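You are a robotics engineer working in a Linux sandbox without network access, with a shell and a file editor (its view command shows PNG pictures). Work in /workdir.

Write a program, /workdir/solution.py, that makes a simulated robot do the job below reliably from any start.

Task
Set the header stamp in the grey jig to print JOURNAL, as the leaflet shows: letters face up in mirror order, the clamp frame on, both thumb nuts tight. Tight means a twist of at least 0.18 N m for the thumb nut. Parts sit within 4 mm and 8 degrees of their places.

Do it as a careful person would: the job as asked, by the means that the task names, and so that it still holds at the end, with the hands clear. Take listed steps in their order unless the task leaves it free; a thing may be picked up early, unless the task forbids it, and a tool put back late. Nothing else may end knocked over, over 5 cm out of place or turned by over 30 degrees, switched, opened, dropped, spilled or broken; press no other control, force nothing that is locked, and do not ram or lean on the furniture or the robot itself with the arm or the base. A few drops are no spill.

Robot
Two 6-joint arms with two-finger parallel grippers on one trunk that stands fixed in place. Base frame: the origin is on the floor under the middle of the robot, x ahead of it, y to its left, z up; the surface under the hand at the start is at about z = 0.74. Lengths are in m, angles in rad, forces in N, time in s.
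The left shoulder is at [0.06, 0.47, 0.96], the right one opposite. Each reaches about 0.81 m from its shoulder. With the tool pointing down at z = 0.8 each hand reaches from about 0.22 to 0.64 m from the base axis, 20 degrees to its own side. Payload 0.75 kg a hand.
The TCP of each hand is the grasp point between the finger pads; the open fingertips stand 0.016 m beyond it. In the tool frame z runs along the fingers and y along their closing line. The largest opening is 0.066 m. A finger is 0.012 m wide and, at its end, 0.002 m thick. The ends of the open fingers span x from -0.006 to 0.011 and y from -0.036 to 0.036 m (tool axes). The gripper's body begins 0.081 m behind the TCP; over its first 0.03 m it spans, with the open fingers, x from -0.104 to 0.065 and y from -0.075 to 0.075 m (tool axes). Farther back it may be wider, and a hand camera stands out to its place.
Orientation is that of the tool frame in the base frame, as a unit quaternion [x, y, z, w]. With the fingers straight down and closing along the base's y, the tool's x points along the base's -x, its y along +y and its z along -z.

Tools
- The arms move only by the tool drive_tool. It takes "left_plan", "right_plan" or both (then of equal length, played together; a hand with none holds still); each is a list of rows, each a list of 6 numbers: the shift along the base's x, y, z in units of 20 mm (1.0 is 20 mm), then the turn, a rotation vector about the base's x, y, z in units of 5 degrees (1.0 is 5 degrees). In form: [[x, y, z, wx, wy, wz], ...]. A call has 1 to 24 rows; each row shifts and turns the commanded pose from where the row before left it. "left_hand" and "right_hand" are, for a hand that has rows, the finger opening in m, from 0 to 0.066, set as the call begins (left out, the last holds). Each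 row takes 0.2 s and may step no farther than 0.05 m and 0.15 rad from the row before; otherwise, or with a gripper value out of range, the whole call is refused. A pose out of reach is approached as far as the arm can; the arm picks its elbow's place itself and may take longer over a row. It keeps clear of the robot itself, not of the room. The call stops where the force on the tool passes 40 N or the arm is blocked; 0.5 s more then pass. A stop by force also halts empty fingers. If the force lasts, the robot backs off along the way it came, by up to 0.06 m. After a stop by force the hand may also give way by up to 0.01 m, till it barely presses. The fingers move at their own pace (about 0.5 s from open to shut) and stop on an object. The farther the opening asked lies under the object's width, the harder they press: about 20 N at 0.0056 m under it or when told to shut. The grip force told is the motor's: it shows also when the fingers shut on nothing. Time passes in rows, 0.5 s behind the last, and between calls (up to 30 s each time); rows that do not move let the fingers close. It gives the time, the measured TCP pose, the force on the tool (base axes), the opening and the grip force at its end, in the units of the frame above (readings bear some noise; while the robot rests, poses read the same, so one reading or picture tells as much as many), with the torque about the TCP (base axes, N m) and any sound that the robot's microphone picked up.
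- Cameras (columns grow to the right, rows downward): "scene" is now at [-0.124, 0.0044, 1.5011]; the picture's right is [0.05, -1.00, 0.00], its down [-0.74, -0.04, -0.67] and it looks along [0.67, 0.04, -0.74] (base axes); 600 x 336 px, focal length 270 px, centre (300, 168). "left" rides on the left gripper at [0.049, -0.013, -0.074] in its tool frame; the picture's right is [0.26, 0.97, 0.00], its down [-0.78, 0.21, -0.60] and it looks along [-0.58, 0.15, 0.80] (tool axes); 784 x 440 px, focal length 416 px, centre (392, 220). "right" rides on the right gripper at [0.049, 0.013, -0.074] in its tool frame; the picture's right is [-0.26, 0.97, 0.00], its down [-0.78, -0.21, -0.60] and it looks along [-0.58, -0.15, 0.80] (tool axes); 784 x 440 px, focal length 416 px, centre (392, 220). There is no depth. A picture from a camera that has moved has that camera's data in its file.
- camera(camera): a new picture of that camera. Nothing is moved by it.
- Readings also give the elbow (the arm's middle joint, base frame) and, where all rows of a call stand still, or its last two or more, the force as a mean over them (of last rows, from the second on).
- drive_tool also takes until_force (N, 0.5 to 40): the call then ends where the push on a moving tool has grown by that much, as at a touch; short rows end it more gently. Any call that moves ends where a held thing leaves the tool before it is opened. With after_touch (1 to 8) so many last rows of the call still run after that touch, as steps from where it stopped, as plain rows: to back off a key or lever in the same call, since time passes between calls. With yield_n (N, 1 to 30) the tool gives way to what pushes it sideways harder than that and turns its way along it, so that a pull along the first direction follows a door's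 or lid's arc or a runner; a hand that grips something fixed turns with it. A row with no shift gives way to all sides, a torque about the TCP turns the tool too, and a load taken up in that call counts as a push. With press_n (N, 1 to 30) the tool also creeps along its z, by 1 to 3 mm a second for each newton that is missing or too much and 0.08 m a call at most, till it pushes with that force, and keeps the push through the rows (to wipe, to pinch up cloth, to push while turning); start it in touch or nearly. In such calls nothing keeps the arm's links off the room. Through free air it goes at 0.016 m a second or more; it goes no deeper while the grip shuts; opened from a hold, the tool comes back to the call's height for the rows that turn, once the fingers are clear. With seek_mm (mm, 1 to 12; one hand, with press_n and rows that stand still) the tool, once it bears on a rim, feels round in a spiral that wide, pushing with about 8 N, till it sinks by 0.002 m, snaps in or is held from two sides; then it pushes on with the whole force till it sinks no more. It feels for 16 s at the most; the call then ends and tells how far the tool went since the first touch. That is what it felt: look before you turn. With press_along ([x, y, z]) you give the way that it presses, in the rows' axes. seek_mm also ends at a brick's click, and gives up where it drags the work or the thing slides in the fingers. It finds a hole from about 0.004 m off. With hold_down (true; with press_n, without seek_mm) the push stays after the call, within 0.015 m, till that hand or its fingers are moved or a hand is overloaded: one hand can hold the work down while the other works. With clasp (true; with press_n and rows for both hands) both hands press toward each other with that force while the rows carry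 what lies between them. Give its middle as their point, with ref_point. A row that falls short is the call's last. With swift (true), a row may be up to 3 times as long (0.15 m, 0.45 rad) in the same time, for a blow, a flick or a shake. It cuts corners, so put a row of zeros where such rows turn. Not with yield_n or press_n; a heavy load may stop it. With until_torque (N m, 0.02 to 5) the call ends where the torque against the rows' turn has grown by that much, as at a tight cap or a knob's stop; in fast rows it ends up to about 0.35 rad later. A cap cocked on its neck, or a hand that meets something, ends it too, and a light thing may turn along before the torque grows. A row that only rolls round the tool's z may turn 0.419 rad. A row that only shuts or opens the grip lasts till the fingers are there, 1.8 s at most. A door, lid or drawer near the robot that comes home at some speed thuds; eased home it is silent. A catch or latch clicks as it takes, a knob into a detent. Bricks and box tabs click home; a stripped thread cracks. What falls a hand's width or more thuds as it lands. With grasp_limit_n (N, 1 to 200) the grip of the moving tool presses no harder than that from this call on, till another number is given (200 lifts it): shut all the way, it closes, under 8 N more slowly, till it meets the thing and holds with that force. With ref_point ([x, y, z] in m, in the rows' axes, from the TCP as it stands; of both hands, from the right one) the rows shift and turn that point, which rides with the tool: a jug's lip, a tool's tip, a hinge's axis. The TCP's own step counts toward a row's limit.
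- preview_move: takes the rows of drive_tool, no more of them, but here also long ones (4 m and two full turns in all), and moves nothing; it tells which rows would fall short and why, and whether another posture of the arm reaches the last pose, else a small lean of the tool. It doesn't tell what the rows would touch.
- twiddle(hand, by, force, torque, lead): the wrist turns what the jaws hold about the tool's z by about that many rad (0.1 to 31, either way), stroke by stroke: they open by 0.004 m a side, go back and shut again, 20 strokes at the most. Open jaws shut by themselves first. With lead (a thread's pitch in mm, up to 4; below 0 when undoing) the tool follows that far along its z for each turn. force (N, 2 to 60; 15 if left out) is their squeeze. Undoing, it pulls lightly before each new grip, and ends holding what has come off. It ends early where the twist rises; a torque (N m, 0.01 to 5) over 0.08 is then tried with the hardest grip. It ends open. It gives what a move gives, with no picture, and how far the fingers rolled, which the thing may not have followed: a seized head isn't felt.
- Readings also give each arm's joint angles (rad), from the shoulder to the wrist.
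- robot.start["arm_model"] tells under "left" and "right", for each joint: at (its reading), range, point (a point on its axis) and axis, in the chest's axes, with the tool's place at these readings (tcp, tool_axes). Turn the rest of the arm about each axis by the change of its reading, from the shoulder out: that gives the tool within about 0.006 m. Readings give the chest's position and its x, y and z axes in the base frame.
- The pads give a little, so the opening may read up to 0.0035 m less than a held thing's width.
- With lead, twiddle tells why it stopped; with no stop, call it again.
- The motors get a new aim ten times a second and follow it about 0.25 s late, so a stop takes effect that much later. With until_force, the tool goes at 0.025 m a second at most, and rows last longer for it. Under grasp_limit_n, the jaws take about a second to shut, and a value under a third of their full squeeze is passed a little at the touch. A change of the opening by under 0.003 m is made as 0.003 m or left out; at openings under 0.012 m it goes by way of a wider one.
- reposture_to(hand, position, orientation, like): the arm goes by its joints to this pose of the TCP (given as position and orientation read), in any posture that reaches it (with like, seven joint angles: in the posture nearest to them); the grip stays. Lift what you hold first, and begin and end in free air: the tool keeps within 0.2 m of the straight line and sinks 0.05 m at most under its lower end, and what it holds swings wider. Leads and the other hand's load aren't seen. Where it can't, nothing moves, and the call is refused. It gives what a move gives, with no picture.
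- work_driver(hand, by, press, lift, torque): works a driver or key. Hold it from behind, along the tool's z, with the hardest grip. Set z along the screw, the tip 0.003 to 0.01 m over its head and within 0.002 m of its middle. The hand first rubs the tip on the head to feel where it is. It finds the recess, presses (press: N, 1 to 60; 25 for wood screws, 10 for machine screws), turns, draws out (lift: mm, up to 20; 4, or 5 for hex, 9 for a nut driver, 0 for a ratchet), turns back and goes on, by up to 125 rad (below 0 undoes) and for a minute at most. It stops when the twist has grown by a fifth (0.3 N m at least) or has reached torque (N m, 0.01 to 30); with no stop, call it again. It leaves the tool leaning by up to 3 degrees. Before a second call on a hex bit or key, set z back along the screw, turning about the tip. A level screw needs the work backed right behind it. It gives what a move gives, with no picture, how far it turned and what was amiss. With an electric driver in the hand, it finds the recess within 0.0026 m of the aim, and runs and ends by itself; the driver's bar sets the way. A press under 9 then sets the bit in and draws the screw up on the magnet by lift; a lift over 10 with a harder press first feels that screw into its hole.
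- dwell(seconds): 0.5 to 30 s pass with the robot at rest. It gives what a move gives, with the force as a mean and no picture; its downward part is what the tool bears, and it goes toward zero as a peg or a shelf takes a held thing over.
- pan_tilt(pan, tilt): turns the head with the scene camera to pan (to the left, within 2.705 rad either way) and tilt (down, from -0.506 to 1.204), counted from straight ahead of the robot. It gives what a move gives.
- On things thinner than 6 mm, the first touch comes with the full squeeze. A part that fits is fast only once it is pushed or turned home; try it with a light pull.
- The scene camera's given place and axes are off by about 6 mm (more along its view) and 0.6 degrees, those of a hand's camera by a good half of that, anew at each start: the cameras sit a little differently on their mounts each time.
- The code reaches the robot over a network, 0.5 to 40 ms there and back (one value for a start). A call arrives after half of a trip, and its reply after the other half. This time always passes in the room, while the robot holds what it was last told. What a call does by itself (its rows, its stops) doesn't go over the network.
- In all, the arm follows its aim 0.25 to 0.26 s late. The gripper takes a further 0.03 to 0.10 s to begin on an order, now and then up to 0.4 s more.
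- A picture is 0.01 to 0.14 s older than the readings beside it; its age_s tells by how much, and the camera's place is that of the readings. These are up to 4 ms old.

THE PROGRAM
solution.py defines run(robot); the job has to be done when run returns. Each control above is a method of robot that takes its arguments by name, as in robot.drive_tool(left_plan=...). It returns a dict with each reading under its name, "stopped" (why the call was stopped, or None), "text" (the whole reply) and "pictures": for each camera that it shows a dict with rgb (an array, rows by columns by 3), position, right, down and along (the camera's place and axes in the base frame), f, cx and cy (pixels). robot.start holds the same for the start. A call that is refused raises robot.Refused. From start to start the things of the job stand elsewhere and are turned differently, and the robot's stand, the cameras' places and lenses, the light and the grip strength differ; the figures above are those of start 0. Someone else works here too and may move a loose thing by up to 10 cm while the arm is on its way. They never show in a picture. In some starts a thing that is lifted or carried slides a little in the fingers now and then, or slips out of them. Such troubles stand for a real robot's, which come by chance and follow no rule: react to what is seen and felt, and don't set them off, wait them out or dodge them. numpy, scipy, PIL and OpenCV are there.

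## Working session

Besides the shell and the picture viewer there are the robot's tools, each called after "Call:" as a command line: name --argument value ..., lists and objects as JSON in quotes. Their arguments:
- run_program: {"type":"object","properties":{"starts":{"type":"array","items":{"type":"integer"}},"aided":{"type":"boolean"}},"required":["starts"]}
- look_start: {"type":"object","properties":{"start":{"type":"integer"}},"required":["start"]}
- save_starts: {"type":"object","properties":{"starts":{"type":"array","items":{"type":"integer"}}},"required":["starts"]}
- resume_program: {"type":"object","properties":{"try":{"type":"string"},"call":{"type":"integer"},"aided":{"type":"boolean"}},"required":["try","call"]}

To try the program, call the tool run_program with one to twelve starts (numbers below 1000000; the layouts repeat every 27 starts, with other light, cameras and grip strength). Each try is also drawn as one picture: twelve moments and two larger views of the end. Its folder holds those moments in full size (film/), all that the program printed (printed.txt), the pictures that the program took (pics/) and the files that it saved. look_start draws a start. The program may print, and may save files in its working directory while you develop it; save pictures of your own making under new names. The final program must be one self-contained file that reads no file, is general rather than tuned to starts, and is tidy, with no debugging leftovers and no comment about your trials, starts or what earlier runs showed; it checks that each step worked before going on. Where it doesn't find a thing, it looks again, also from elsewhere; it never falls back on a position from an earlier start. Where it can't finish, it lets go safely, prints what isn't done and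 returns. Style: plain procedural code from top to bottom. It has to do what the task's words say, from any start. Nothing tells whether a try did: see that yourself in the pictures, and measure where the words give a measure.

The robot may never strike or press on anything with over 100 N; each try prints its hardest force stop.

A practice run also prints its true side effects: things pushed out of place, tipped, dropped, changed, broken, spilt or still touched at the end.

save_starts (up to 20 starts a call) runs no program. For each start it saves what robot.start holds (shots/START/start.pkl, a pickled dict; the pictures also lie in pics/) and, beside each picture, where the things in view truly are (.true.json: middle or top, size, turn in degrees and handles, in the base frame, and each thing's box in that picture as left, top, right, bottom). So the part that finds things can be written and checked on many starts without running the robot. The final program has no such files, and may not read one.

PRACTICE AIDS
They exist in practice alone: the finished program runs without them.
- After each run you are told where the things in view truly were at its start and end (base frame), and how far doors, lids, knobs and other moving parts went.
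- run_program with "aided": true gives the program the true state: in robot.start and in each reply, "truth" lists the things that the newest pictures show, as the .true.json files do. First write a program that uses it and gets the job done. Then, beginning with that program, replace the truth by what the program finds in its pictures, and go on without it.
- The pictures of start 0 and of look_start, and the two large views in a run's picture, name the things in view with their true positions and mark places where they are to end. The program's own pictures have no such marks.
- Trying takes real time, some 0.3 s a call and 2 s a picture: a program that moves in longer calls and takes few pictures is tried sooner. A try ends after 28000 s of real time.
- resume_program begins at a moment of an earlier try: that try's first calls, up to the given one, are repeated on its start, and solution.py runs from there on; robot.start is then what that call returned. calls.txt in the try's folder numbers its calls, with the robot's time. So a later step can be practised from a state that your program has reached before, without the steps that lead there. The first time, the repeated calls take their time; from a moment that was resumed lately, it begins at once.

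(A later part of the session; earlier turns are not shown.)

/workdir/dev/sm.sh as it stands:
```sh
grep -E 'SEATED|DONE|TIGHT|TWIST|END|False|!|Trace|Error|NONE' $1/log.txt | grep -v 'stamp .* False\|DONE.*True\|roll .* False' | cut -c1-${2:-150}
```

```bash
cd /workdir; sh dev/sm.sh runs/024_start14 190; cat runs/024_start14/printed.txt | tail -3
```

```text
[50 136s]  SEATED J False -90.2 233.5 -27.0 -0.1 -0.1 27.8 in stamp -89.2 183.0 3.0 -0.1 -0.1 27.8
[50 136s]  plan J left cost 11.6 final False w 20.0 tool in part [-0.  0. 36.] z [ 0. -0. -1.] x [-0.  1. -0.] to 320.0 55.0 740.0 0.0 0.0 0.0 lean 0
[53 149s]  SEATED J False -90.6 234.0 -26.7 -0.1 0.0 27.8 in stamp -89.7 183.5 3.3 -0.1 0.0 27.8
[58 156s]  plan left left cost 11.8 final False w 20.0 tool in part [-1.8  2.  33.4] z [-0.    0.01 -1.  ] x [0. 1. 0.] to 320.0 55.0 740.0 0.0 0.0 0.0 lean 0
[66 172s]  SEATED J False -193.4 88.2 -30.7 0.1 0.1 -1.5 in stamp -193.0 38.1 -0.7 0.1 0.1 -1.5
[69 182s]  SEATED J False -192.7 89.2 -30.8 0.1 -0.1 -1.7 in stamp -192.3 39.1 -0.8 0.1 -0.1 -1.7
[88 209s]  SEATED J True -0.0 3.0 1.1 -0.4 -0.1 0.1 in stamp -0.0 -47.9 31.1 -0.4 -0.1 0.1
[88 209s]  SEATED O False -115.4 -196.3 -27.1 0.0 0.0 30.8 in stamp -116.2 -228.8 2.9 0.0 0.0 30.8
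[90 214s]  SEATED O False -115.0 -195.3 -26.3 0.0 0.0 31.1 in stamp -115.8 -227.8 3.7 0.0 0.0 31.1
[107 239s]  SEATED O True 0.0 0.2 0.9 -0.6 0.1 -0.0 in stamp 0.0 -34.1 30.9 -0.6 0.1 -0.0
[107 239s]  SEATED U False -58.1 -177.7 -27.6 -0.2 -0.1 31.2 in stamp -58.7 -194.4 2.4 -0.2 -0.1 31.2
[107 239s]  plan U right cost 14.9 final False w 20.0 tool in part [-0. -0. 36.] z [ 0.  0. -1.] x [-0. -1. -0.] to 365.0 -5.0 740.0 0.0 0.0 0.0 lean 0
[110 251s]  SEATED U False -59.1 -177.1 -27.0 -0.2 -0.0 31.2 in stamp -59.7 -193.8 3.0 -0.2 -0.0 31.2
[113 255s]  plan right right cost 13.7 final False w 20.0 tool in part [-1.7 -0.1 33. ] z [-0.01 -0.   -1.  ] x [ 0. -1.  0.] to 365.0 -5.0 740.0 0.0 0.0 0.0 lean 0
[121 270s]  SEATED U False -149.5 -7.4 -31.7 -0.4 -0.1 1.2 in stamp -149.5 -23.8 -1.7 -0.4 -0.1 1.2
[124 282s]  SEATED U False -150.3 -8.0 -30.8 0.0 -0.1 1.4 in stamp -150.3 -24.4 -0.8 0.0 -0.1 1.4
[139 304s]  SEATED U True 0.4 -2.1 -0.1 -1.5 0.1 -0.3 in stamp 0.4 -19.8 29.9 -1.5 0.1 -0.3
[139 304s]  SEATED R False -88.8 -267.7 -27.3 -0.1 -0.0 32.0 in stamp -89.7 -270.1 2.7 -0.1 -0.0 32.0
[139 304s]  plan R right cost 13.5 final False w 20.0 tool in part [-0. -0. 36.] z [ 0.  0. -1.] x [-0. -1. -0.] to 365.0 -5.0 740.0 0.0 0.0 0.0 lean 0
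[142 315s]  SEATED R False -89.8 -268.3 -26.6 -0.1 -0.2 31.3 in stamp -90.7 -270.7 3.4 -0.1 -0.2 31.3
[146 320s]  plan right right cost 12.3 final False w 20.0 tool in part [ 0.  -0.1 34.5] z [ 0. -0. -1.] x [ 0. -1.  0.] to 365.0 -5.0 740.0 0.0 0.0 0.0 lean 0
[154 334s]  SEATED R False -148.9 -22.7 -31.7 -0.3 0.2 -0.3 in stamp -149.0 -24.9 -1.7 -0.3 0.2 -0.3
[157 344s]  SEATED R False -149.6 -22.3 -31.4 0.1 -0.0 0.1 in stamp -149.6 -24.5 -1.4 0.1 -0.0 0.1
[175 370s]  SEATED R True -0.2 -0.3 0.3 -1.2 -0.1 -0.2 in stamp -0.2 -3.0 30.3 -1.2 -0.1 -0.2
[175 370s]  SEATED N False -31.4 200.4 -27.0 0.0 -0.0 27.9 in stamp -30.8 214.2 3.0 0.0 -0.0 27.9
[178 379s]  SEATED N False -31.8 200.9 -26.3 -0.1 0.1 27.8 in stamp -31.2 214.7 3.7 -0.1 0.1 27.8
[195 404s]  SEATED N True 1.4 -0.2 0.7 -1.4 0.4 0.4 in stamp 1.4 13.5 30.7 -1.4 0.4 0.4
[195 404s]  SEATED A False -113.6 196.6 -27.0 0.0 -0.1 27.4 in stamp -113.0 227.8 3.0 0.0 -0.1 27.4
[197 410s]  SEATED A False -113.4 196.8 -26.5 0.2 -0.0 27.6 in stamp -112.8 228.0 3.5 0.2 -0.0 27.6
[211 428s]  SEATED A True 0.3 0.5 0.5 -1.0 -0.1 0.1 in stamp 0.3 31.5 30.5 -1.0 -0.1 0.1
[211 428s]  SEATED L False -55.2 211.7 -26.9 -0.1 -0.1 28.1 in stamp -54.6 258.9 3.1 -0.1 -0.1 28.1
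[214 438s]  SEATED L False -54.8 211.3 -26.5 0.1 -0.1 27.8 in stamp -54.3 258.5 3.5 0.1 -0.1 27.8
[228 459s]  SEATED L True -0.2 2.1 0.3 -0.2 -0.0 0.0 in stamp -0.2 49.2 30.3 -0.2 -0.0 0.0
[230 463s]  SEATED frame False 97.3 -25.4 -24.3 0.2 -0.3 1.9 in stamp 97.2 -25.6 13.7 0.2 -0.3 1.9
[230 463s]  plan frame right cost 27.1 final False w 48.2 tool in part [ -6.  -81.9  18.5] z [ 0.45 -0.   -0.89] x [ 0.9 -0.   0.5] to 365.0 -5.0 739.8 0.0 0.0 180.0 lean 0
[234 479s]  SEATED frame False 98.3 -25.7 -23.7 -0.2 -0.6 1.5 in stamp 98.2 -25.9 14.3 -0.2 -0.6 1.5
[239 487s]  plan right right cost 13.2 final False w 48.2 tool in part [ -5.6 -82.5  16.8] z [ 0.46 -0.   -0.89] x [0.9 0.  0.5] to 365.0 -5.0 739.8 0.0 0.0 0.0 lean 0
[247 500s]  SEATED frame False -147.7 -25.9 -38.4 0.6 -0.3 -0.1 in stamp -147.7 -25.6 -0.4 0.6 -0.3 -0.1
[251 513s]  SEATED frame False -148.0 -25.4 -38.5 0.3 0.1 0.0 in stamp -148.1 -25.1 -0.5 0.3 0.1 0.0
[265 533s]  SEATED frame True -0.2 1.2 -2.0 0.6 -0.2 0.3 in stamp -0.2 1.2 36.0 0.6 -0.2 0.3
[265 533s]  SEATED first nut False 72.0 336.9 -51.9 0.1 -0.1 -0.1 in stamp 72.7 244.6 0.1 0.1 -0.1 -0.1
[265 533s]  plan first nut left cost 8.0 final False w 25.5 tool in part [-0.2  0.1 19.3] z [ 0.02 -0.01 -1.  ] x [-0.9  0.3 -0. ] to 320.0 55.0 740.0 0.0 0.0 0.0 lean 0
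[267 539s]  SEATED first nut False 71.7 337.0 -51.5 0.1 -0.0 -0.1 in stamp 72.4 244.7 0.5 0.1 -0.0 -0.1
[270 543s]  plan left left cost 8.0 final False w 25.5 tool in part [-0.8 -0.3 18.3] z [ 0.02 -0.01 -1.  ] x [-0.9  0.3 -0. ] to 320.0 55.0 740.0 0.0 0.0 0.0 lean 0
[278 555s]  SEATED first nut False -193.9 127.5 -51.8 -0.1 0.4 -0.2 in stamp -193.6 35.8 0.2 -0.1 0.4 -0.2
[281 565s]  SEATED first nut False -193.7 127.0 -52.8 0.0 0.5 -0.2 in stamp -193.5 35.3 -0.8 0.0 0.5 -0.2
[298 594s]  SEATED first nut True -0.5 -0.6 0.8 0.2 -0.0 10.2 in stamp -0.5 -92.7 52.8 0.2 -0.0 10.2
[305 605s]    line_up False -0.6 6.6 14.0 1.0 -1.1 0.1 z 57.0
[323 639s]    ! drive_tool stopped in row 9 (right hand): the torque grew by the amount asked; the commanded pose is now the measured one stopped in row 9 (right hand): the torque grew by th
[378 699s]  TWIST 0.06
[382 704s] TIGHT first nut False ('-0.8 -91.9 50.4 -0.1 0.0 -0.1', '| truth-est [2.8 0.4 0.1] yaw 32.0 tilt 0') [122.0, -122.0]
[382 704s]  SEATED first nut True -0.8 0.2 -1.6 -0.1 0.0 -0.1 in stamp -0.8 -91.9 50.4 -0.1 0.0 -0.1
[391 720s]    ! drive_tool stopped in row 11 (right hand): the torque grew by the amount asked; the commanded pose is now the measured one stopped in row 11 (right hand): the torque grew by 
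[444 778s]  TWIST 0.04
[448 782s] TIGHT first nut False ('-0.8 -92.1 49.2 -0.0 0.0 -0.1', '| truth-est [2.8 0.6 0.3] yaw -78.0 tilt 0') [-168.0, -122.0]
[448 782s]  SEATED first nut True -0.8 -0.0 -2.8 -0.0 0.0 -0.1 in stamp -0.8 -92.1 49.2 -0.0 0.0 -0.1
[469 826s]    ! drive_tool stopped in row 11 (right hand): the torque grew by the amount asked; the commanded pose is now the measured one stopped in row 11 (right hand): the torque grew by 
[522 883s]  TWIST 0.04
[526 888s] TIGHT first nut False ('-0.5 -91.5 47.5 -0.1 0.1 -0.1', '| truth-est [ 2.4 -0.1 -1. ] yaw 22.0 tilt 0') [-68.0, -122.0]
[526 888s]  SEATED first nut True -0.5 0.6 -4.5 -0.1 0.1 -0.1 in stamp -0.5 -91.5 47.5 -0.1 0.1 -0.1
[537 910s]    ! drive_tool stopped in row 14 (right hand): the torque grew by the amount asked; the commanded pose is now the measured one stopped in row 14 (right hand): the torque grew by 
[595 976s]  TWIST 0.31
[599 981s] TIGHT first nut True ('-0.2 -92.6 47.1 0.0 0.0 -0.1', '| truth-est [ 2.2  1.  -1.6] yaw 58.0 tilt 0') [-32.0, -122.0]
[599 981s]  SEATED second nut False 165.0 35.9 -51.6 0.0 -0.1 -0.1 in stamp 165.0 127.6 0.4 0.0 -0.1 -0.1
[602 991s]  SEATED second nut False 164.6 35.7 -52.3 -0.0 0.0 -0.1 in stamp 164.7 127.5 -0.3 -0.0 0.0 -0.1
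[617 1016s]    line_up False -0.8 -1.2 -0.6 -0.1 -0.0 -0.1 z 61.0
[629 1032s]  SEATED second nut True -1.7 0.6 0.0 -0.1 0.3 30.1 in stamp -1.7 92.7 52.0 -0.0 0.3 30.1
[678 1131s]    ! drive_tool stopped in row 11 (left hand): the torque grew by the amount asked; the commanded pose is now the measured one stopped in row 11 (left hand): the torque grew by t
[733 1188s]  TWIST 0.32
[737 1192s] TIGHT second nut True ('0.6 92.0 46.4 -0.0 0.0 -0.1', '| truth-est [ 1.9  0.3 -0.9] yaw -29.0 tilt 0') [-32.0, -119.0]
[739 1200s] END real 2000s cpu 136s
JOURNAL is set, the frame is on and both nuts are tight.
```

```bash
cd /workdir && awk '/^\[298 /,/^\[340 /' runs/024_start14/log.txt | cut -c1-170 | head -80; awk '/^\[526 /,/^\[599 /' runs/024_start14/log.txt | grep "roll\|line_up" | cut -c1-150
```

```text
[298 594s]   refind first nut True score 0.63 alike 0.90 n 139 moved -2.4 -1.6 0.5 0.0 0.5 0.0 | truth-est [ 2.5  1.2 -1.3] yaw 72.7 tilt 0
[298 594s]  SEATED first nut True -0.5 -0.6 0.8 0.2 -0.0 10.2 in stamp -0.5 -92.7 52.8 0.2 -0.0 10.2
[298 594s] DONE first nut True
[298 594s] PART first nut real 957s cpu 128s
[299 597s]     travel right True [512. -73. 838.] miss 2.8 -0.4 2.3 0.5 -0.2 -0.2 gap 66.0
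[300 598s]    fingers 38.0 -> 38.0 force 0.0
[301 599s]    fingers 38.0 -> 38.0 force 0.0
[304 603s]       miss -1.1 6.4 14.3 0.4 -0.5 -0.1 elbow 0.51
[305 605s]    line_up False -0.6 6.6 14.0 1.0 -1.1 0.1 z 57.0
[306 606s]    fingers 38.0 -> 38.0 force 0.0
[308 608s]       miss -1.8 0.7 -0.9 -0.2 0.1 -0.1 elbow 0.55
[309 610s]       miss 1.3 -0.9 -0.5 -0.2 0.1 -0.1 elbow 0.53
[310 612s]       miss -1.8 0.9 -1.3 0.2 0.3 0.1 elbow 0.55
[311 614s]       miss 1.2 1.3 0.8 -0.0 -0.2 -0.1 elbow 0.53
[312 615s]       miss -0.4 0.2 0.6 0.0 -0.0 0.0 elbow 0.54
[312 615s]    line_up True -0.4 0.2 0.6 0.0 -0.0 0.0 z 57.0
[313 616s]    fingers 0 -> 25.0 force 27.5
[314 622s]    roll 5.70 True q5 2.84 twist -0.01 gap 24.6 pads [ -0.4 -92.2  54. ]
[315 624s]    fingers 38.0 -> 37.6 force 0.1
[318 630s]       miss 0.3 7.5 13.1 1.0 -1.0 0.3 elbow 0.52
[319 631s]       miss 0.1 -5.1 -5.5 -0.7 0.5 -0.0 elbow 0.55
[320 633s]       miss -2.3 -3.0 -5.4 -0.4 0.4 0.2 elbow 0.57
[321 634s]       miss 0.6 -1.0 -1.7 0.0 0.0 -0.4 elbow 0.55
[321 634s]    line_up True 0.6 -1.0 -1.7 0.0 0.0 -0.4 z 57.0
[322 635s]    fingers 0 -> 24.4 force 27.3
[323 639s]    ! drive_tool stopped in row 9 (right hand): the torque grew by the amount asked; the commanded pose is now the measured one stopped in row 9 (right hand): t
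[323 639s]    roll 5.70 False q5 0.40 twist -0.06 gap 24.2 pads [  1.3 -91.7  53.3]
[324 640s]    fingers 38.0 -> 38.2 force 0.1
[326 643s]       miss 1.0 -3.1 -1.9 -0.5 -0.0 0.4 elbow 0.55
[327 645s]       miss -2.6 -1.1 -2.8 -0.3 0.2 0.3 elbow 0.56
[328 646s]       miss 0.3 -1.0 -1.0 -0.2 0.4 -0.0 elbow 0.53
[328 646s]    line_up True 0.2 -1.1 -1.0 -0.2 0.4 -0.0 z 57.0
[329 647s]    fingers 0 -> 24.4 force 27.2
[330 648s]    roll 0.07 True q5 0.46 twist 0.01 gap 24.4 pads [  0.1 -92.   55.8]
[331 649s]    roll 0.07 True q5 0.52 twist 0.07 gap 24.4 pads [  0.  -91.9  55.8]
[332 650s]    roll 0.07 True q5 0.58 twist 0.07 gap 24.4 pads [ -0.1 -91.9  55.8]
[333 650s]    roll 0.07 True q5 0.64 twist 0.08 gap 24.4 pads [  0.  -91.8  55.7]
[334 651s]    roll 0.07 True q5 0.71 twist 0.08 gap 24.4 pads [  0.1 -91.8  55.6]
[335 653s]    fingers 38.0 -> 38.2 force 0.1
[337 655s]       miss 1.8 -0.5 1.6 0.2 -0.4 0.1 elbow 0.55
[338 657s]       miss -1.8 -0.0 -3.1 -0.2 -0.1 0.1 elbow 0.56
[339 659s]       miss 2.8 0.1 2.9 0.2 0.1 -0.1 elbow 0.51
[340 660s]       miss 0.3 1.8 2.5 0.2 -0.6 0.2 elbow 0.55
[535 903s]    line_up True 1.0 -0.0 -0.5 0.0 -0.1 0.0 z 57.0
[537 910s]    roll 5.70 False q5 2.46 twist -0.20 gap 24.4 pads [ -0.6 -91.8  53.7]
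[546 925s]    line_up True 0.9 -1.0 -1.0 0.1 -0.2 0.1 z 57.0
[548 926s]    roll 0.07 True q5 -2.80 twist 0.07 gap 24.6 pads [  0.5 -92.2  55.7]
[549 927s]    roll 0.07 True q5 -2.75 twist 0.21 gap 24.4 pads [  0.5 -92.1  55.7]
[550 928s]    roll 0.07 True q5 -2.69 twist 0.28 gap 24.4 pads [  0.8 -92.1  55.7]
[551 929s]    roll 0.07 True q5 -2.63 twist 0.32 gap 24.4 pads [  1.2 -91.9  55.5]
[552 929s]    roll 0.07 True q5 -2.57 twist 0.36 gap 24.6 pads [  1.2 -91.9  55.6]
[557 937s]    line_up True 0.1 -0.6 -1.5 -0.1 0.1 -0.1 z 57.0
[559 938s]    roll 0.07 True q5 -2.54 twist 0.33 gap 25.0 pads [ -0.1 -92.5  55.3]
[560 939s]    roll 0.07 True q5 -2.47 twist 0.30 gap 25.2 pads [ -0.4 -92.4  55.2]
[561 940s]    roll 0.07 True q5 -2.40 twist 0.22 gap 25.2 pads [  0.1 -92.4  54.8]
[562 940s]    roll 0.07 True q5 -2.32 twist 0.17 gap 25.2 pads [  0.6 -92.3  54.4]
[563 941s]    roll 0.07 True q5 -2.26 twist 0.15 gap 24.8 pads [ -0.3 -92.4  54.5]
[569 951s]    line_up True -0.1 0.6 1.5 0.2 -0.2 0.1 z 57.0
[571 952s]    roll 0.07 True q5 -2.22 twist 0.15 gap 24.4 pads [ -0.2 -92.   58.3]
[572 953s]    roll 0.07 True q5 -2.16 twist 0.23 gap 24.4 pads [  0.2 -91.9  58.2]
[573 954s]    roll 0.07 True q5 -2.11 twist 0.27 gap 24.6 pads [  0.5 -92.1  58.2]
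[574 954s]    roll 0.07 True q5 -2.05 twist 0.35 gap 24.6 pads [  0.8 -92.4  58.3]
[575 955s]    roll 0.07 True q5 -1.98 twist 0.35 gap 24.8 pads [  1.5 -93.   58.2]
[578 959s]    line_up True 0.1 -0.4 1.3 0.3 -0.2 0.0 z 57.0
[580 961s]    roll 0.07 True q5 -1.96 twist 0.26 gap 25.2 pads [ -0.2 -92.6  56.8]
[581 962s]    roll 0.07 True q5 -1.89 twist 0.25 gap 25.4 pads [ -1.  -92.4  56.9]
[582 962s]    roll 0.07 True q5 -1.81 twist 0.22 gap 25.2 pads [ -0.8 -92.3  56.9]
[583 963s]    roll 0.07 True q5 -1.74 twist 0.09 gap 25.0 pads [ -0.2 -93.   56.8]
[584 964s]    roll 0.07 True q5 -1.67 twist 0.17 gap 24.6 pads [  0.7 -93.6  56.7]
[589 971s]    line_up True -0.4 -0.4 -2.1 -0.5 0.7 0.1 z 57.0
[591 973s]    roll 0.07 True q5 -1.63 twist 0.18 gap 24.6 pads [  0.3 -92.1  54.3]
[592 974s]    roll 0.07 True q5 -1.58 twist 0.34 gap 24.6 pads [  0.4 -92.3  54.3]
[593 975s]    roll 0.07 True q5 -1.52 twist 0.34 gap 24.8 pads [ -0.  -92.5  54. ]
[594 975s]    roll 0.07 True q5 -1.45 twist 0.29 gap 25.2 pads [  0.3 -93.1  54.2]
[595 976s]    roll 0.07 True q5 -1.39 twist 0.31 gap 25.2 pads [  0.8 -93.8  54.2]
```

View /workdir/runs/024_start14/film.png

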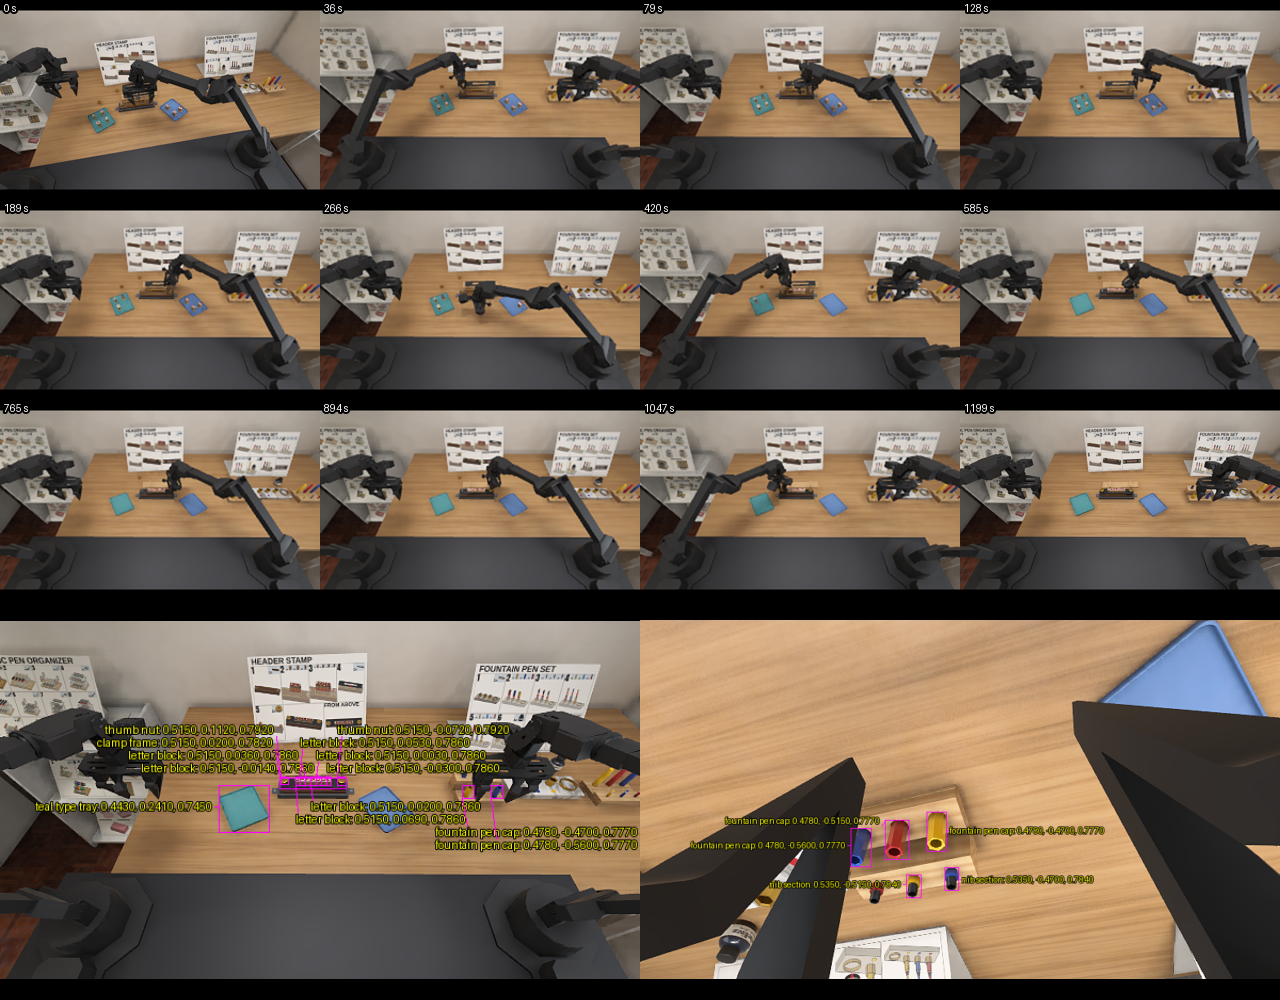

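```bash
cd /workdir && wc -l src/*.py && cat src/g_job.py
```

```text
   60 src/a_geom.py
   96 src/b_kin.py
  132 src/b_shapes.py
  227 src/c_vision.py
  211 src/d_arms.py
  212 src/e_plan.py
  389 src/f_find.py
  323 src/g_job.py
 1650 total


# ---------------------------------------------------------------- the job

RESTING = np.diag(np.r_[2, 2, 1.5, 0.015, 0.015, 0.05] ** 2)
PATIENCE = 2600  # s
TIGHT, WRIST_FRICTION, STROKE, NUT_GAP = 0.18, 0.04, 2.85, 38.0
IN_HAND = np.diag(np.r_[2, 0.6, 2, 0.03, 0.1, 0.03] ** 2)


def lose(part):
    part.last, part.pose, part.done = part.pose if part.pose is not None else part.last, None, False


def mistrust(world, part, place):
    """Gives up a part's pose. What seemed to be a fallen part there has to show more clearly to be believed again."""
    if part.fallen:
        world.mirages.append(carry(place, part.shape.points).mean(0))
    lose(part)


def pick(world, part):
    """Looks at a part from above its grip, takes it and checks the hold. Gives the arm that holds it, or None."""
    for _ in range(3):
        plan, before = plan_pick(world, part), part.pose
        if not np.isfinite(plan.cost):
            return mistrust(world, part, before)
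        arm, tool = plan.arm, part.pose @ inv(plan.grip)
        make_way(world, arm)
        travel(world, arm, moved(tool, max(40, CLEAR - 6 - lowest(arm, tool)) * tool[:3, 2] / tool[2, 2]), WIDE)
        view = look(world, arm)
        if not refind(world, view, part, RESTING * (5 if part.fallen else 1)):
            lose(part)
        notice(world, view, part.fallen)
        if part.pose is None:
            return mistrust(world, part, before)
        if seated(world, part) or part.unread and not part.fallen:
            return None
        if part.shape is NUT:
            part.pose = part.pose @ pose(R=turn(Z, -yaw_of(inv(before) @ part.pose)))
        change = between(before, part.pose)
        if norm(change[:3]) + 60 * norm(change[3:]) < 9:
            break
    else:
        return None
    if not line_up(world, arm, plan.grip, moved(part.pose, 4 * Z), 1.4, gap=plan.width + OPENING):
        return None
    sink(world, arm, plan.grip, part.pose)
    set_fingers(world, arm, 0)
    if abs(arm.gap - plan.width + 1.5) > 3.5:
        set_fingers(world, arm, plan.width + OPENING)
        return mistrust(world, part, part.pose) if part.fallen else None
    arm.load, arm.grip, arm.width = part, inv(tool_of(arm)) @ part.pose, plan.width
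    lose(part)
    return arm


def measure_grip(world, arm, view):
    """Measures how the part sits in the fingers, also where it has slid. False where the view doesn't show it there."""
    tool, shape = tool_of(arm), arm.load.shape
    guess, axes = tool @ arm.grip, np.kron(np.eye(2), tool[:3, :3])
    doubt = axes @ IN_HAND @ axes.T
    fit = fit_edges(view, shape, guess, guess, doubt)
    if fit.score < 0.58:
        starts = [match_colours(view, shape, guess, 4 * doubt, (), None)]
        starts += [moved(guess, tool[:3, :3] @ (x, 0, z)) for x in np.arange(-6, 6.1, 1.5) for z in (-3, 0, 3)]
        slid = max((fit_edges(view, shape, T, guess, 4 * doubt) for T in starts), key=lambda fit: fit.score)
        fit = slid if slid.score > max(0.55, fit.score + 0.06) else fit
    if fit.count < 30 or fit.score < 0.45:
        return False
    arm.grip = inv(tool) @ fit.pose
    return True


def letter_place(world, letter, packed=False):
    """A letter's y in the pocket: against its neighbour as that stands, or with the whole row packed to the right end."""
    k = WORD.index(letter)
    end = -POCKET_END + sum(WIDTH[other] for other in WORD[:k])
    if k and not packed and world.parts[WORD[k - 1]].pose is not None:
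        end = max(end, (inv(world.stamp.pose) @ world.parts[WORD[k - 1]].pose)[1, 3] + WIDTH[WORD[k - 1]] / 2)
    return end + WIDTH[letter] / 2


def goal_of(world, part):
    if part.name in WORD:
        return world.stamp.pose @ pose((0, letter_place(world, part.name), FLOOR))
    if part.shape is FRAME:
        return world.stamp.pose @ pose(RIM * Z)
    return world.stamp.pose @ pose((0, part.side * STUD_Y, THREAD_TOP))


def insert_letter(world, arm, goal):
    """Lowers the held letter into the pocket beside its neighbour, and pushes the row together with it."""
    letter = arm.load.name
    room = POCKET_END - letter_place(world, letter) - WIDTH[letter] / 2
    aside = min(3.5, room / 2 + 0.3)
    if not (line_up(world, arm, arm.grip, goal @ pose((0, max(aside, 3), 37)), 1.6)
            and line_up(world, arm, arm.grip, goal @ pose((0, aside, 11)), 0.9)
            and work_down(world, arm, goal @ pose((0, aside, -0.5)), 3.5)):
        return False
    if letter != WORD[-1]:
        tool, along = goal @ pose((0, aside, -0.5)) @ inv(arm.grip), world.stamp.pose[:2, 1]
        before = (inv(world.stamp.pose) @ tool_of(arm) @ arm.grip)[1, 3]
        push = min(12, before - letter_place(world, letter, True) + 3)
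        swing(world, arm, tool, [(*(-share * push * along), 0) for share in (0.35, 0.7, 1)])
        after = (inv(world.stamp.pose) @ tool_of(arm) @ arm.grip)[1, 3]
        swing(world, arm, tool, [(*((after - before) * along), 0)])
    return True


def insert_frame(world, arm, goal):
    return (line_up(world, arm, arm.grip, moved(goal, 29 * Z), 0.8, 70)
            and all(work_down(world, arm, moved(goal, height * Z), enough) for height, enough in ((16, 4), (9, 4), (-2, 7))))


def start_nut(world, arm, goal):
    return line_up(world, arm, arm.grip, moved(goal, 9 * Z), 0.7) and work_down(world, arm, moved(goal, -Z), 3.5)


def put_down(world, arm, spot):
    line_up(world, arm, arm.grip, moved(spot, 5 * Z), 3)
    return sink(world, arm, arm.grip, moved(spot, -2.5 * Z)) < 8


def way_in(part, final):
    """The height from which a part is looked at before it is lowered, and what lowers it."""
    if not final:
        return 25, put_down
    return (55, insert_letter) if part.name in WORD else (45, insert_frame) if part.shape is FRAME else (26, start_nut)


def place(world, arm):
    """Takes the held part to its goal, or else to a free spot or back where it was, and lets go there."""
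    part = arm.load
    for attempt in range(7):
        part.goal = goal_of(world, part)
        plan = plan_place(world, arm, attempt < 5)
        if not np.isfinite(plan.cost):
            plan = Bag(final=False, place=part.last)
        height, put = way_in(part, plan.final)
        hover = moved(plan.place, height * Z) @ inv(arm.grip)
        travel(world, arm, hover)
        if not holding(arm):
            break
        before, stamp = arm.grip, world.stamp.pose
        seen = measure_grip(world, arm, look(world, arm))
        change = between(before, arm.grip)
        if attempt < 6 and (norm(change[:3]) + 40 * norm(change[3:]) > 6 or not seen and attempt < 1):
            continue
        if put(world, arm, world.stamp.pose @ inv(stamp) @ plan.place) or attempt == 6:
            part.pose, arm.load = tool_of(arm) @ arm.grip, None
            set_fingers(world, arm, arm.width + OPENING)
            travel(world, arm, hover)
            set_fingers(world, arm, WIDE)
            view = look(world, arm)
            if part.fallen or not refind(world, view, part, RESTING):
                lose(part)
                notice(world, view)
            elif plan.final and part.name in WORD[1:]:
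                refind(world, view, world.parts[WORD[WORD.index(part.name) - 1]], RESTING)
            return
        if not holding(arm):
            break
    part.last, arm.load = tool_of(arm), None
    travel(world, arm, aloft(arm, tool_of(arm)), WIDE)


def seated(world, part):
    miss = between(goal_of(world, part), part.pose)
    if part.shape is NUT:
        return norm(miss[:2]) < 5 and -10 < miss[2] < 3 and lean_of(part.pose) < 8
    if part.shape is FRAME:
        return norm(miss[:2]) < 3 and abs(miss[2]) < 2 and lean_of(part.pose) < 2.5
    slack = (inv(world.stamp.pose) @ part.pose)[1, 3] - letter_place(world, part.name, True)
    return (abs(miss[0]) < 2 and -2.5 < slack < {"A": 2, "L": 5}.get(part.name, 6) and abs(miss[2]) < 2.5
            and lean_of(part.pose) < 4 and abs(miss[5]) < 0.1 and not part.fallen)


def find(world, part):
    return any(find_frame(world) if part.shape is FRAME else search(world, [part], 12, again) for again in (False, True))


def fit_part(world, part):
    """Brings a part to its seat, from wherever it lies or comes to lie."""
    for _ in range(14):
        if world.time > PATIENCE or part.pose is None and not find(world, part):
            return False
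        if part.unread and not part.fallen:
            read_label(world, part)
            part.unread = False
        if seated(world, part):
            return True
        part.goal = goal_of(world, part)
        arm = pick(world, part)
        if arm is not None:
            place(world, arm)
    return part.pose is not None and seated(world, part)


def row_stands(world):
    """Looks the row over. A letter that no view shows standing in the pocket is to be set anew, with all after it."""
    def stands(part):
        x, _, z = (inv(world.stamp.pose) @ part.pose)[:3, 3]
        return abs(x) < 2.5 and abs(z - FLOOR) < 3 and lean_of(part.pose) < 6

    doubted, middle = [world.parts[letter] for letter in WORD], carry(world.stamp.pose, 60 * Z)
    for yaw in (0, 50, 100):
        view = look_at(world, nearer_arm(world, middle), middle, 170, yaw) if doubted else None
        if view is not None:
            doubted = [part for part in doubted if not (refind(world, view, part, RESTING) and stands(part))]
    for part in doubted:
        lose(part)
        for letter in WORD[WORD.index(part.name):]:
            world.parts[letter].done = False
    return not doubted


def grip_nut(world, arm, pads, wrist):
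    """Lets go of a nut on its stud, rolls the wrist to an angle, and grips the nut anew. pads: where the pads are to be."""
    if holding(arm):
        set_fingers(world, arm, NUT_GAP)
    follow(world, arm, lift_path(arm, max(2, pads[2, 3] + PAD + 14 - tool_of(arm)[2, 3])))
    if abs(wrist - arm.q[5]) > 0.1:
        roll(world, arm, wrist - arm.q[5])
    q = read_joints(arm, pads @ pose(-PAD * Z))
    goal = true_tool(arm, np.r_[q[:5], wrist]) @ pose(PAD * Z)
    line_up(world, arm, pose(PAD * Z), goal, 1.1, gap=NUT_GAP)
    miss = between(goal, tool_of(arm) @ pose(PAD * Z))
    if norm(miss[:2]) > 3 or abs(miss[2]) > 3.5:
        return False
    set_fingers(world, arm, 0)
    return holding(arm)


def twist_tight(world, arm, pads):
    """Twists a run-down nut on in small steps, from fresh grips, till the fingers only slip. Gives the twists felt."""
    peaks = []
    while len(peaks) < 5 or len(peaks) < 10 and sorted(peaks)[-2] < TIGHT + WRIST_FRICTION < max(peaks) + 0.08:
        twists = [0.0]
        if grip_nut(world, arm, pads, arm.q[5] if arm.q[5] < STROKE - 0.4 else -STROKE):
            while len(twists) < 6 and roll(world, arm, 0.065) and holding(arm):
                twists.append(arm.twist)
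        peaks.append(max(twists))
    return sorted(peaks)[-2] - WRIST_FRICTION


def tighten(world, nut):
    """Runs a nut down its stud, stroke by stroke, and twists it tight."""
    middle = carry(world.stamp.pose, (0, nut.side * STUD_Y, FRAME_TOP + 11))
    arm = nearer_arm(world, middle)
    outward = (middle - arm.shoulder) * [1, 1, 0] / norm((middle - arm.shoulder)[:2])
    leans = np.arange(0, 14, 0.5)
    choices = np.array([pose(middle, turn(np.cross(outward, Z), lean) @ DOWN) for lean in leans])
    pads = choices[(strain(arm, choices @ pose(-PAD * Z)) + (leans / 5) ** 2).argmin()]
    hover = moved(pads @ pose(-PAD * Z), 30 * Z)
    make_way(world, arm)
    travel(world, arm, true_tool(arm, np.r_[read_joints(arm, hover)[:5], np.clip(arm.q[5], -2, 2)]), WIDE)
    arm.width, misses = NUT_WIDTH, 0
    set_fingers(world, arm, NUT_GAP)
    for _ in range(12):
        misses = 0 if grip_nut(world, arm, pads, -STROKE) else misses + 1
        if misses == 3 or not misses and not roll(world, arm, 2 * STROKE, until_torque=0.08):
            break
    twist = twist_tight(world, arm, pads) if misses < 3 else 0.0
    if holding(arm):
        set_fingers(world, arm, NUT_GAP)
    travel(world, arm, moved(tool_of(arm), 30 * Z))
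    set_fingers(world, arm, WIDE)
    nut.pose, nut.fallen = pose(middle - 11 * Z), False
    if not refind(world, look(world, arm), nut, RESTING + np.diag(np.r_[0, 0, 4, 0, 0, 0])):
        lose(nut)
        return False
    return twist >= TIGHT and nut.pose[2, 3] < TABLE + FRAME_TOP + 2.5


def new_world(robot):
    world = Bag(robot=robot, parts=new_parts(), rests=[], mirages=[], bare=np.zeros(GROUND.shape[:2], bool),
                yaws=cycle((20, 60, -20, 90, 40)))
    world.arms = [Bag(name=name, shoulder=np.array([60, 470 * side, 960.0]), errors=np.zeros(15), load=None)
                  for name, side in SHOULDER_SIDE.items()]
    take_readings(world, robot.start)
    for arm in world.arms:
        reset_aim(arm)
        arm.mount = inv(tool_of(arm)) @ camera_pose(robot.start["pictures"][arm.name])
    world.parts["first nut"].side, world.parts["second nut"].side = SIDES
    return world


def assemble(world):
    """Fits the parts in their order: the letters, the frame, and each nut, which is then tightened."""
    for _ in range(20):
        part = next((part for part in world.parts.values() if not part.done), None)
        if part is None:
            return
        if part.shape is not FRAME or row_stands(world):
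            if not fit_part(world, part):
                return
            part.done = part.shape is not NUT or tighten(world, part)


def stand_clear(world):
    for arm in world.arms:
        if arm.load is not None:
            travel(world, arm, moved(arm.load.last, 25 * Z) @ inv(arm.grip))
            put_down(world, arm, arm.load.last)
            arm.load = None
        if arm.gap < NUT_GAP:
            set_fingers(world, arm, arm.gap + OPENING)
        park(world, arm)


def run(robot):
    world = new_world(robot)
    try:
        if any(find_stamp(world) for _ in range(2)):
            find_frame(world)
            search(world, [part for part in world.parts.values() if part.shape is not FRAME], 9)
            assemble(world)
    except robot.Refused as refusal:
        print("The robot refused a move:", refusal)
    stand_clear(world)
    left = [part.name for part in world.parts.values() if not part.done]
    print("Not done: " + ", ".join(left) if left else "JOURNAL is set, the frame is on and both nuts are tight.")
```

```bash
cd /workdir && cat src/d_arms.py
```

```text
# ---------------------------------------------------------------- moving the soft arms
# A joint rests behind its aim, by gravity and against the way it last turned. So every exact move ends alike,
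# coming down from above, and what it misses by is taken off the next aim.

DOWN = turn(Y, 180)
SINKING = np.array([-0.004, -0.006, -0.003, 0, 0, 0])
RISING = np.array([0.006, -0.034, -0.014, 0, 0, 0])
HALTED = np.array([0, -0.018, -0.007, 0, 0, 0])
WIDE, CLEAR, REACH = 66.0, TABLE + 80, 600.5
HAND_ENDS = np.array([[x, y, z] for x, half, z in ((-6, 35, 16), (6, 35, 16), (65, 30, -61), (65, 60, -81), (-104, 45, -81),
                                                   (-70, 75, -81), (40, 75, -81)) for y in (-half, half)], float)


def take_readings(world, reply):
    world.time = reply["t"]
    for arm in world.arms:
        turned = Rotation.from_quat(reply[arm.name + "_orientation"]).as_matrix()
        arm.q = joints(arm.shoulder, pose(1000 * np.array(reply[arm.name + "_position"]), turned))
        arm.straight = reply[arm.name + "_joint angles"][3] < BENT + 0.08
        arm.gap = 1000 * reply[arm.name + "_finger_gap"]
        arm.twist = -turned[:, 2] @ reply[arm.name + "_wrist_torque"]


def tool_of(arm):
    return true_tool(arm, arm.q)


def holding(arm):
    return arm.gap > arm.width - 6


def reset_aim(arm):
    arm.aim, arm.miss = forward(arm.shoulder, arm.q + HALTED), np.zeros(6)


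def bend_elbow(world, arm):
    """Brings back an elbow that has reached its straight position, from which rows don't lead back."""
    q = arm.q + [0, -0.3, 0.45, 0, -0.15, 0]
    T = forward(arm.shoulder, q)
    take_readings(world, world.robot.reposture_to(hand=arm.name, position=(T[:3, 3] / 1000).tolist(), like=np.insert(q, 2, 0).tolist(),
                                                  orientation=Rotation.from_matrix(T[:3, :3]).as_quat().tolist()))


def within_reach(arm, aim):
    outward = carry(aim, -HAND * Z) - arm.shoulder
    return moved(aim, min(0.0, REACH / norm(outward) - 1) * outward)


def rows_for(step):
    return max(norm(step[:3]) / 49, norm(step[3:]) / 0.147)


def drive(world, arm, steps, gap=None, pace=1.0, **options):
    """Moves the arm's aim by these steps. False where the robot stopped the move or fell short of it."""
    rows, aim = [], arm.aim
    for step in steps:
        count = int(rows_for(step) / pace) + 1
        rows += [(np.r_[step[:3] / 20, np.degrees(step[3:]) / 5] / count).tolist()] * count
        aim = moved(aim, step)
    fingers = {} if gap is None else {arm.name + "_hand": min(gap, WIDE) / 1000}
    for first in range(0, len(rows), 24):
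        reply = world.robot.drive_tool(**{arm.name + "_plan": rows[first:first + 24]}, **(fingers if first == 0 else {}), **options)
        take_readings(world, reply)
        if reply["stopped"] or "out of reach" in reply["text"] or arm.straight:
            if arm.straight:
                bend_elbow(world, arm)
            reset_aim(arm)
            return False
    arm.aim = aim
    return True


def roll(world, arm, angle, **options):
    """Rolls the hand about the line of its fingers, in long rows where the robot takes them."""
    step = np.r_[0, 0, 0, angle * arm.aim[:3, 2]]
    try:
        return drive(world, arm, [step], pace=2.8, **options)
    except world.robot.Refused:
        return drive(world, arm, [step], **options)


def follow(world, arm, path, gap=None):
    """Aims the arm at these joint angles in turn."""
    aims = [arm.aim] + [within_reach(arm, moved(forward(arm.shoulder, q), -arm.miss)) for q in path]
    return drive(world, arm, [between(a, b) for a, b in zip(aims, aims[1:])], gap)


def set_fingers(world, arm, gap):
    drive(world, arm, [np.zeros(6)], gap)


def lowest(arm, tool):
    ends = HAND_ENDS if arm.load is None else np.vstack([HAND_ENDS, carry(arm.grip, arm.load.shape.points)])
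    return carry(tool, ends)[:, 2].min()


def aloft(arm, tool):
    return moved(tool, max(0.0, CLEAR - lowest(arm, tool)) * Z)


def drawn_back(tool):
    """Where the hand may turn without coming near what stands at the back of the table."""
    return moved(tool, min(0.0, 570 - tool[0, 3]) * X)


def lift_path(arm, height):
    rises = [rise for rise in (2, 12, 32) if rise < height - 2] + [height]
    return [read_joints(arm, moved(tool_of(arm), rise * Z)) + RISING for rise in rises]


def last_stretch(arm, tool):
    """Aims that bring the tool down to a pose with shoulder and elbow both sinking, however far the arm is stretched."""
    wrist = carry(tool, -HAND * Z)
    lifted = read_joints(arm, tool) - [0, 11 / norm(wrist - arm.shoulder), 0.01, 0, 0, 0]
    rise = carry(true_tool(arm, lifted), -HAND * Z) - wrist
    leads = ((1, RISING), (0.8, RISING * [1, 0.5, 1, 0, 0, 0]), (0.5, SINKING), (0.2, SINKING), (0, SINKING))
    return [read_joints(arm, moved(tool, share * rise)) + lead for share, lead in leads]


def learn_miss(arm, tool, gain):
    """Allows in further aims for what the hand has missed this pose by."""
    arm.miss = arm.miss + gain * between(forward(arm.shoulder, read_joints(arm, tool)), forward(arm.shoulder, arm.q))


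def way_to(arm, tool):
    """Aims that lead up, over all that stands on the table, and from above to a true pose of the tool."""
    now, above = tool_of(arm), aloft(arm, moved(tool, 14 * Z))
    path = lift_path(arm, aloft(arm, now)[2, 3] - now[2, 3])
    if norm(between(now, tool)[3:]) > 0.3 or norm((tool - now)[:2, 3]) > 60:
        a, b = read_joints(arm, drawn_back(aloft(arm, now))), read_joints(arm, drawn_back(above))
        fine = [read_joints(arm, aloft(arm, drawn_back(true_tool(arm, q)))) + RISING for q in np.linspace(a, b, 150)]
        for q, onward in zip(fine, fine[1:]):
            if rows_for(between(forward(arm.shoulder, path[-1]), forward(arm.shoulder, onward))) > 0.98:
                path.append(q)
    if above[2, 3] > tool[2, 3] + 16:
        path.append(read_joints(arm, above) + RISING)
    return path + last_stretch(arm, tool)


def travel(world, arm, tool, gap=None):
    arrived = any(follow(world, arm, way_to(arm, tool), gap) for _ in range(2))
    if arrived:
        learn_miss(arm, tool, 0.9)
        arm.aim, arm.miss = moved(arm.aim, 0.15 * arm.miss), 0.85 * arm.miss
    return arrived


def park(world, arm):
    place = pose((300, 0.85 * arm.shoulder[1], 980), DOWN)
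    if norm(between(tool_of(arm), place)[:3]) > 45:
        travel(world, arm, place)


def height_play(arm, tool):
    """How many times more than usual the hand's height scatters, where the arm is nearly stretched."""
    return float(np.clip(0.65 / (read_joints(arm, tool)[2] - BENT), 1, 2))


def line_up(world, arm, grip, goal, tolerance, length=0.0, gap=None):
    """Comes down, anew if need be, till the pose `grip` (in the tool's axes) meets its goal; length weighs the yaw."""
    tool, first_miss, heights = goal @ inv(grip), arm.miss, []
    play = height_play(arm, tool)
    for attempt in range(6):
        rise = lift_path(arm, 2) if tool_of(arm)[2, 3] < tool[2, 3] + 8 else []
        if not follow(world, arm, rise + last_stretch(arm, tool), gap if attempt == 0 else None):
            return False
        miss = between(goal, tool_of(arm) @ grip)
        heights.append(miss[2] / play)
        if sum(height > 6 for height in heights) > 1 or len(heights) > 3 and min(heights[-4:]) > 2:
            arm.miss = first_miss
            return False
        learn_miss(arm, tool, 0.85 if norm(miss[:3]) > 5 * play else 0.6)
        if norm(miss[:2]) + length * abs(miss[5]) < tolerance * (1 + 0.15 * attempt) and abs(miss[2]) < 2.5 * play:
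            return True
    return False


def sink(world, arm, grip, goal):
    """Goes on down to the goal. Gives the height over it at which the pose `grip` stays."""
    now = tool_of(arm) @ grip
    count = int(max(0.0, now[2, 3] - goal[2, 3]) / 4.5) + 1
    heights = np.linspace(now[2, 3] - goal[2, 3], 0, count + 1)[1:]
    follow(world, arm, [read_joints(arm, moved(goal, height * Z) @ inv(grip)) + SINKING for height in heights])
    return (tool_of(arm) @ grip)[2, 3] - goal[2, 3]


def swing(world, arm, tool, shifts):
    """Swings the fingers round a pose by the wrist alone, which sticks far less than the arm."""
    wrist, aims = carry(tool, -HAND * Z), []
    for x, y, yaw in shifts:
        R = Rotation.from_rotvec(np.cross(tool[:3, 2], (x, y, 0)) / HAND + np.radians(yaw) * tool[:3, 2]).as_matrix() @ tool[:3, :3]
        aims.append(read_joints(arm, pose(wrist + HAND * R[:, 2], R)) + SINKING)
    follow(world, arm, aims)


def work_down(world, arm, goal, enough):
    """Sinks the held part, wiggling it where it is held up, till it is within `enough` of the goal's height."""
    for reach in (0, 2, 3.5):
        if reach:
            turns = np.linspace(0, 4 * np.pi, 15)
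            circles = np.c_[reach * np.cos(turns), reach * np.sin(turns), 0.35 * reach * np.sin(1.5 * turns)]
            swing(world, arm, moved(goal, -reach * Z) @ inv(arm.grip), [*circles, np.zeros(3)])
        else:
            sink(world, arm, arm.grip, goal)
        if not holding(arm):
            break
        if (tool_of(arm) @ arm.grip)[2, 3] - goal[2, 3] < enough:
            return True
    return False
```

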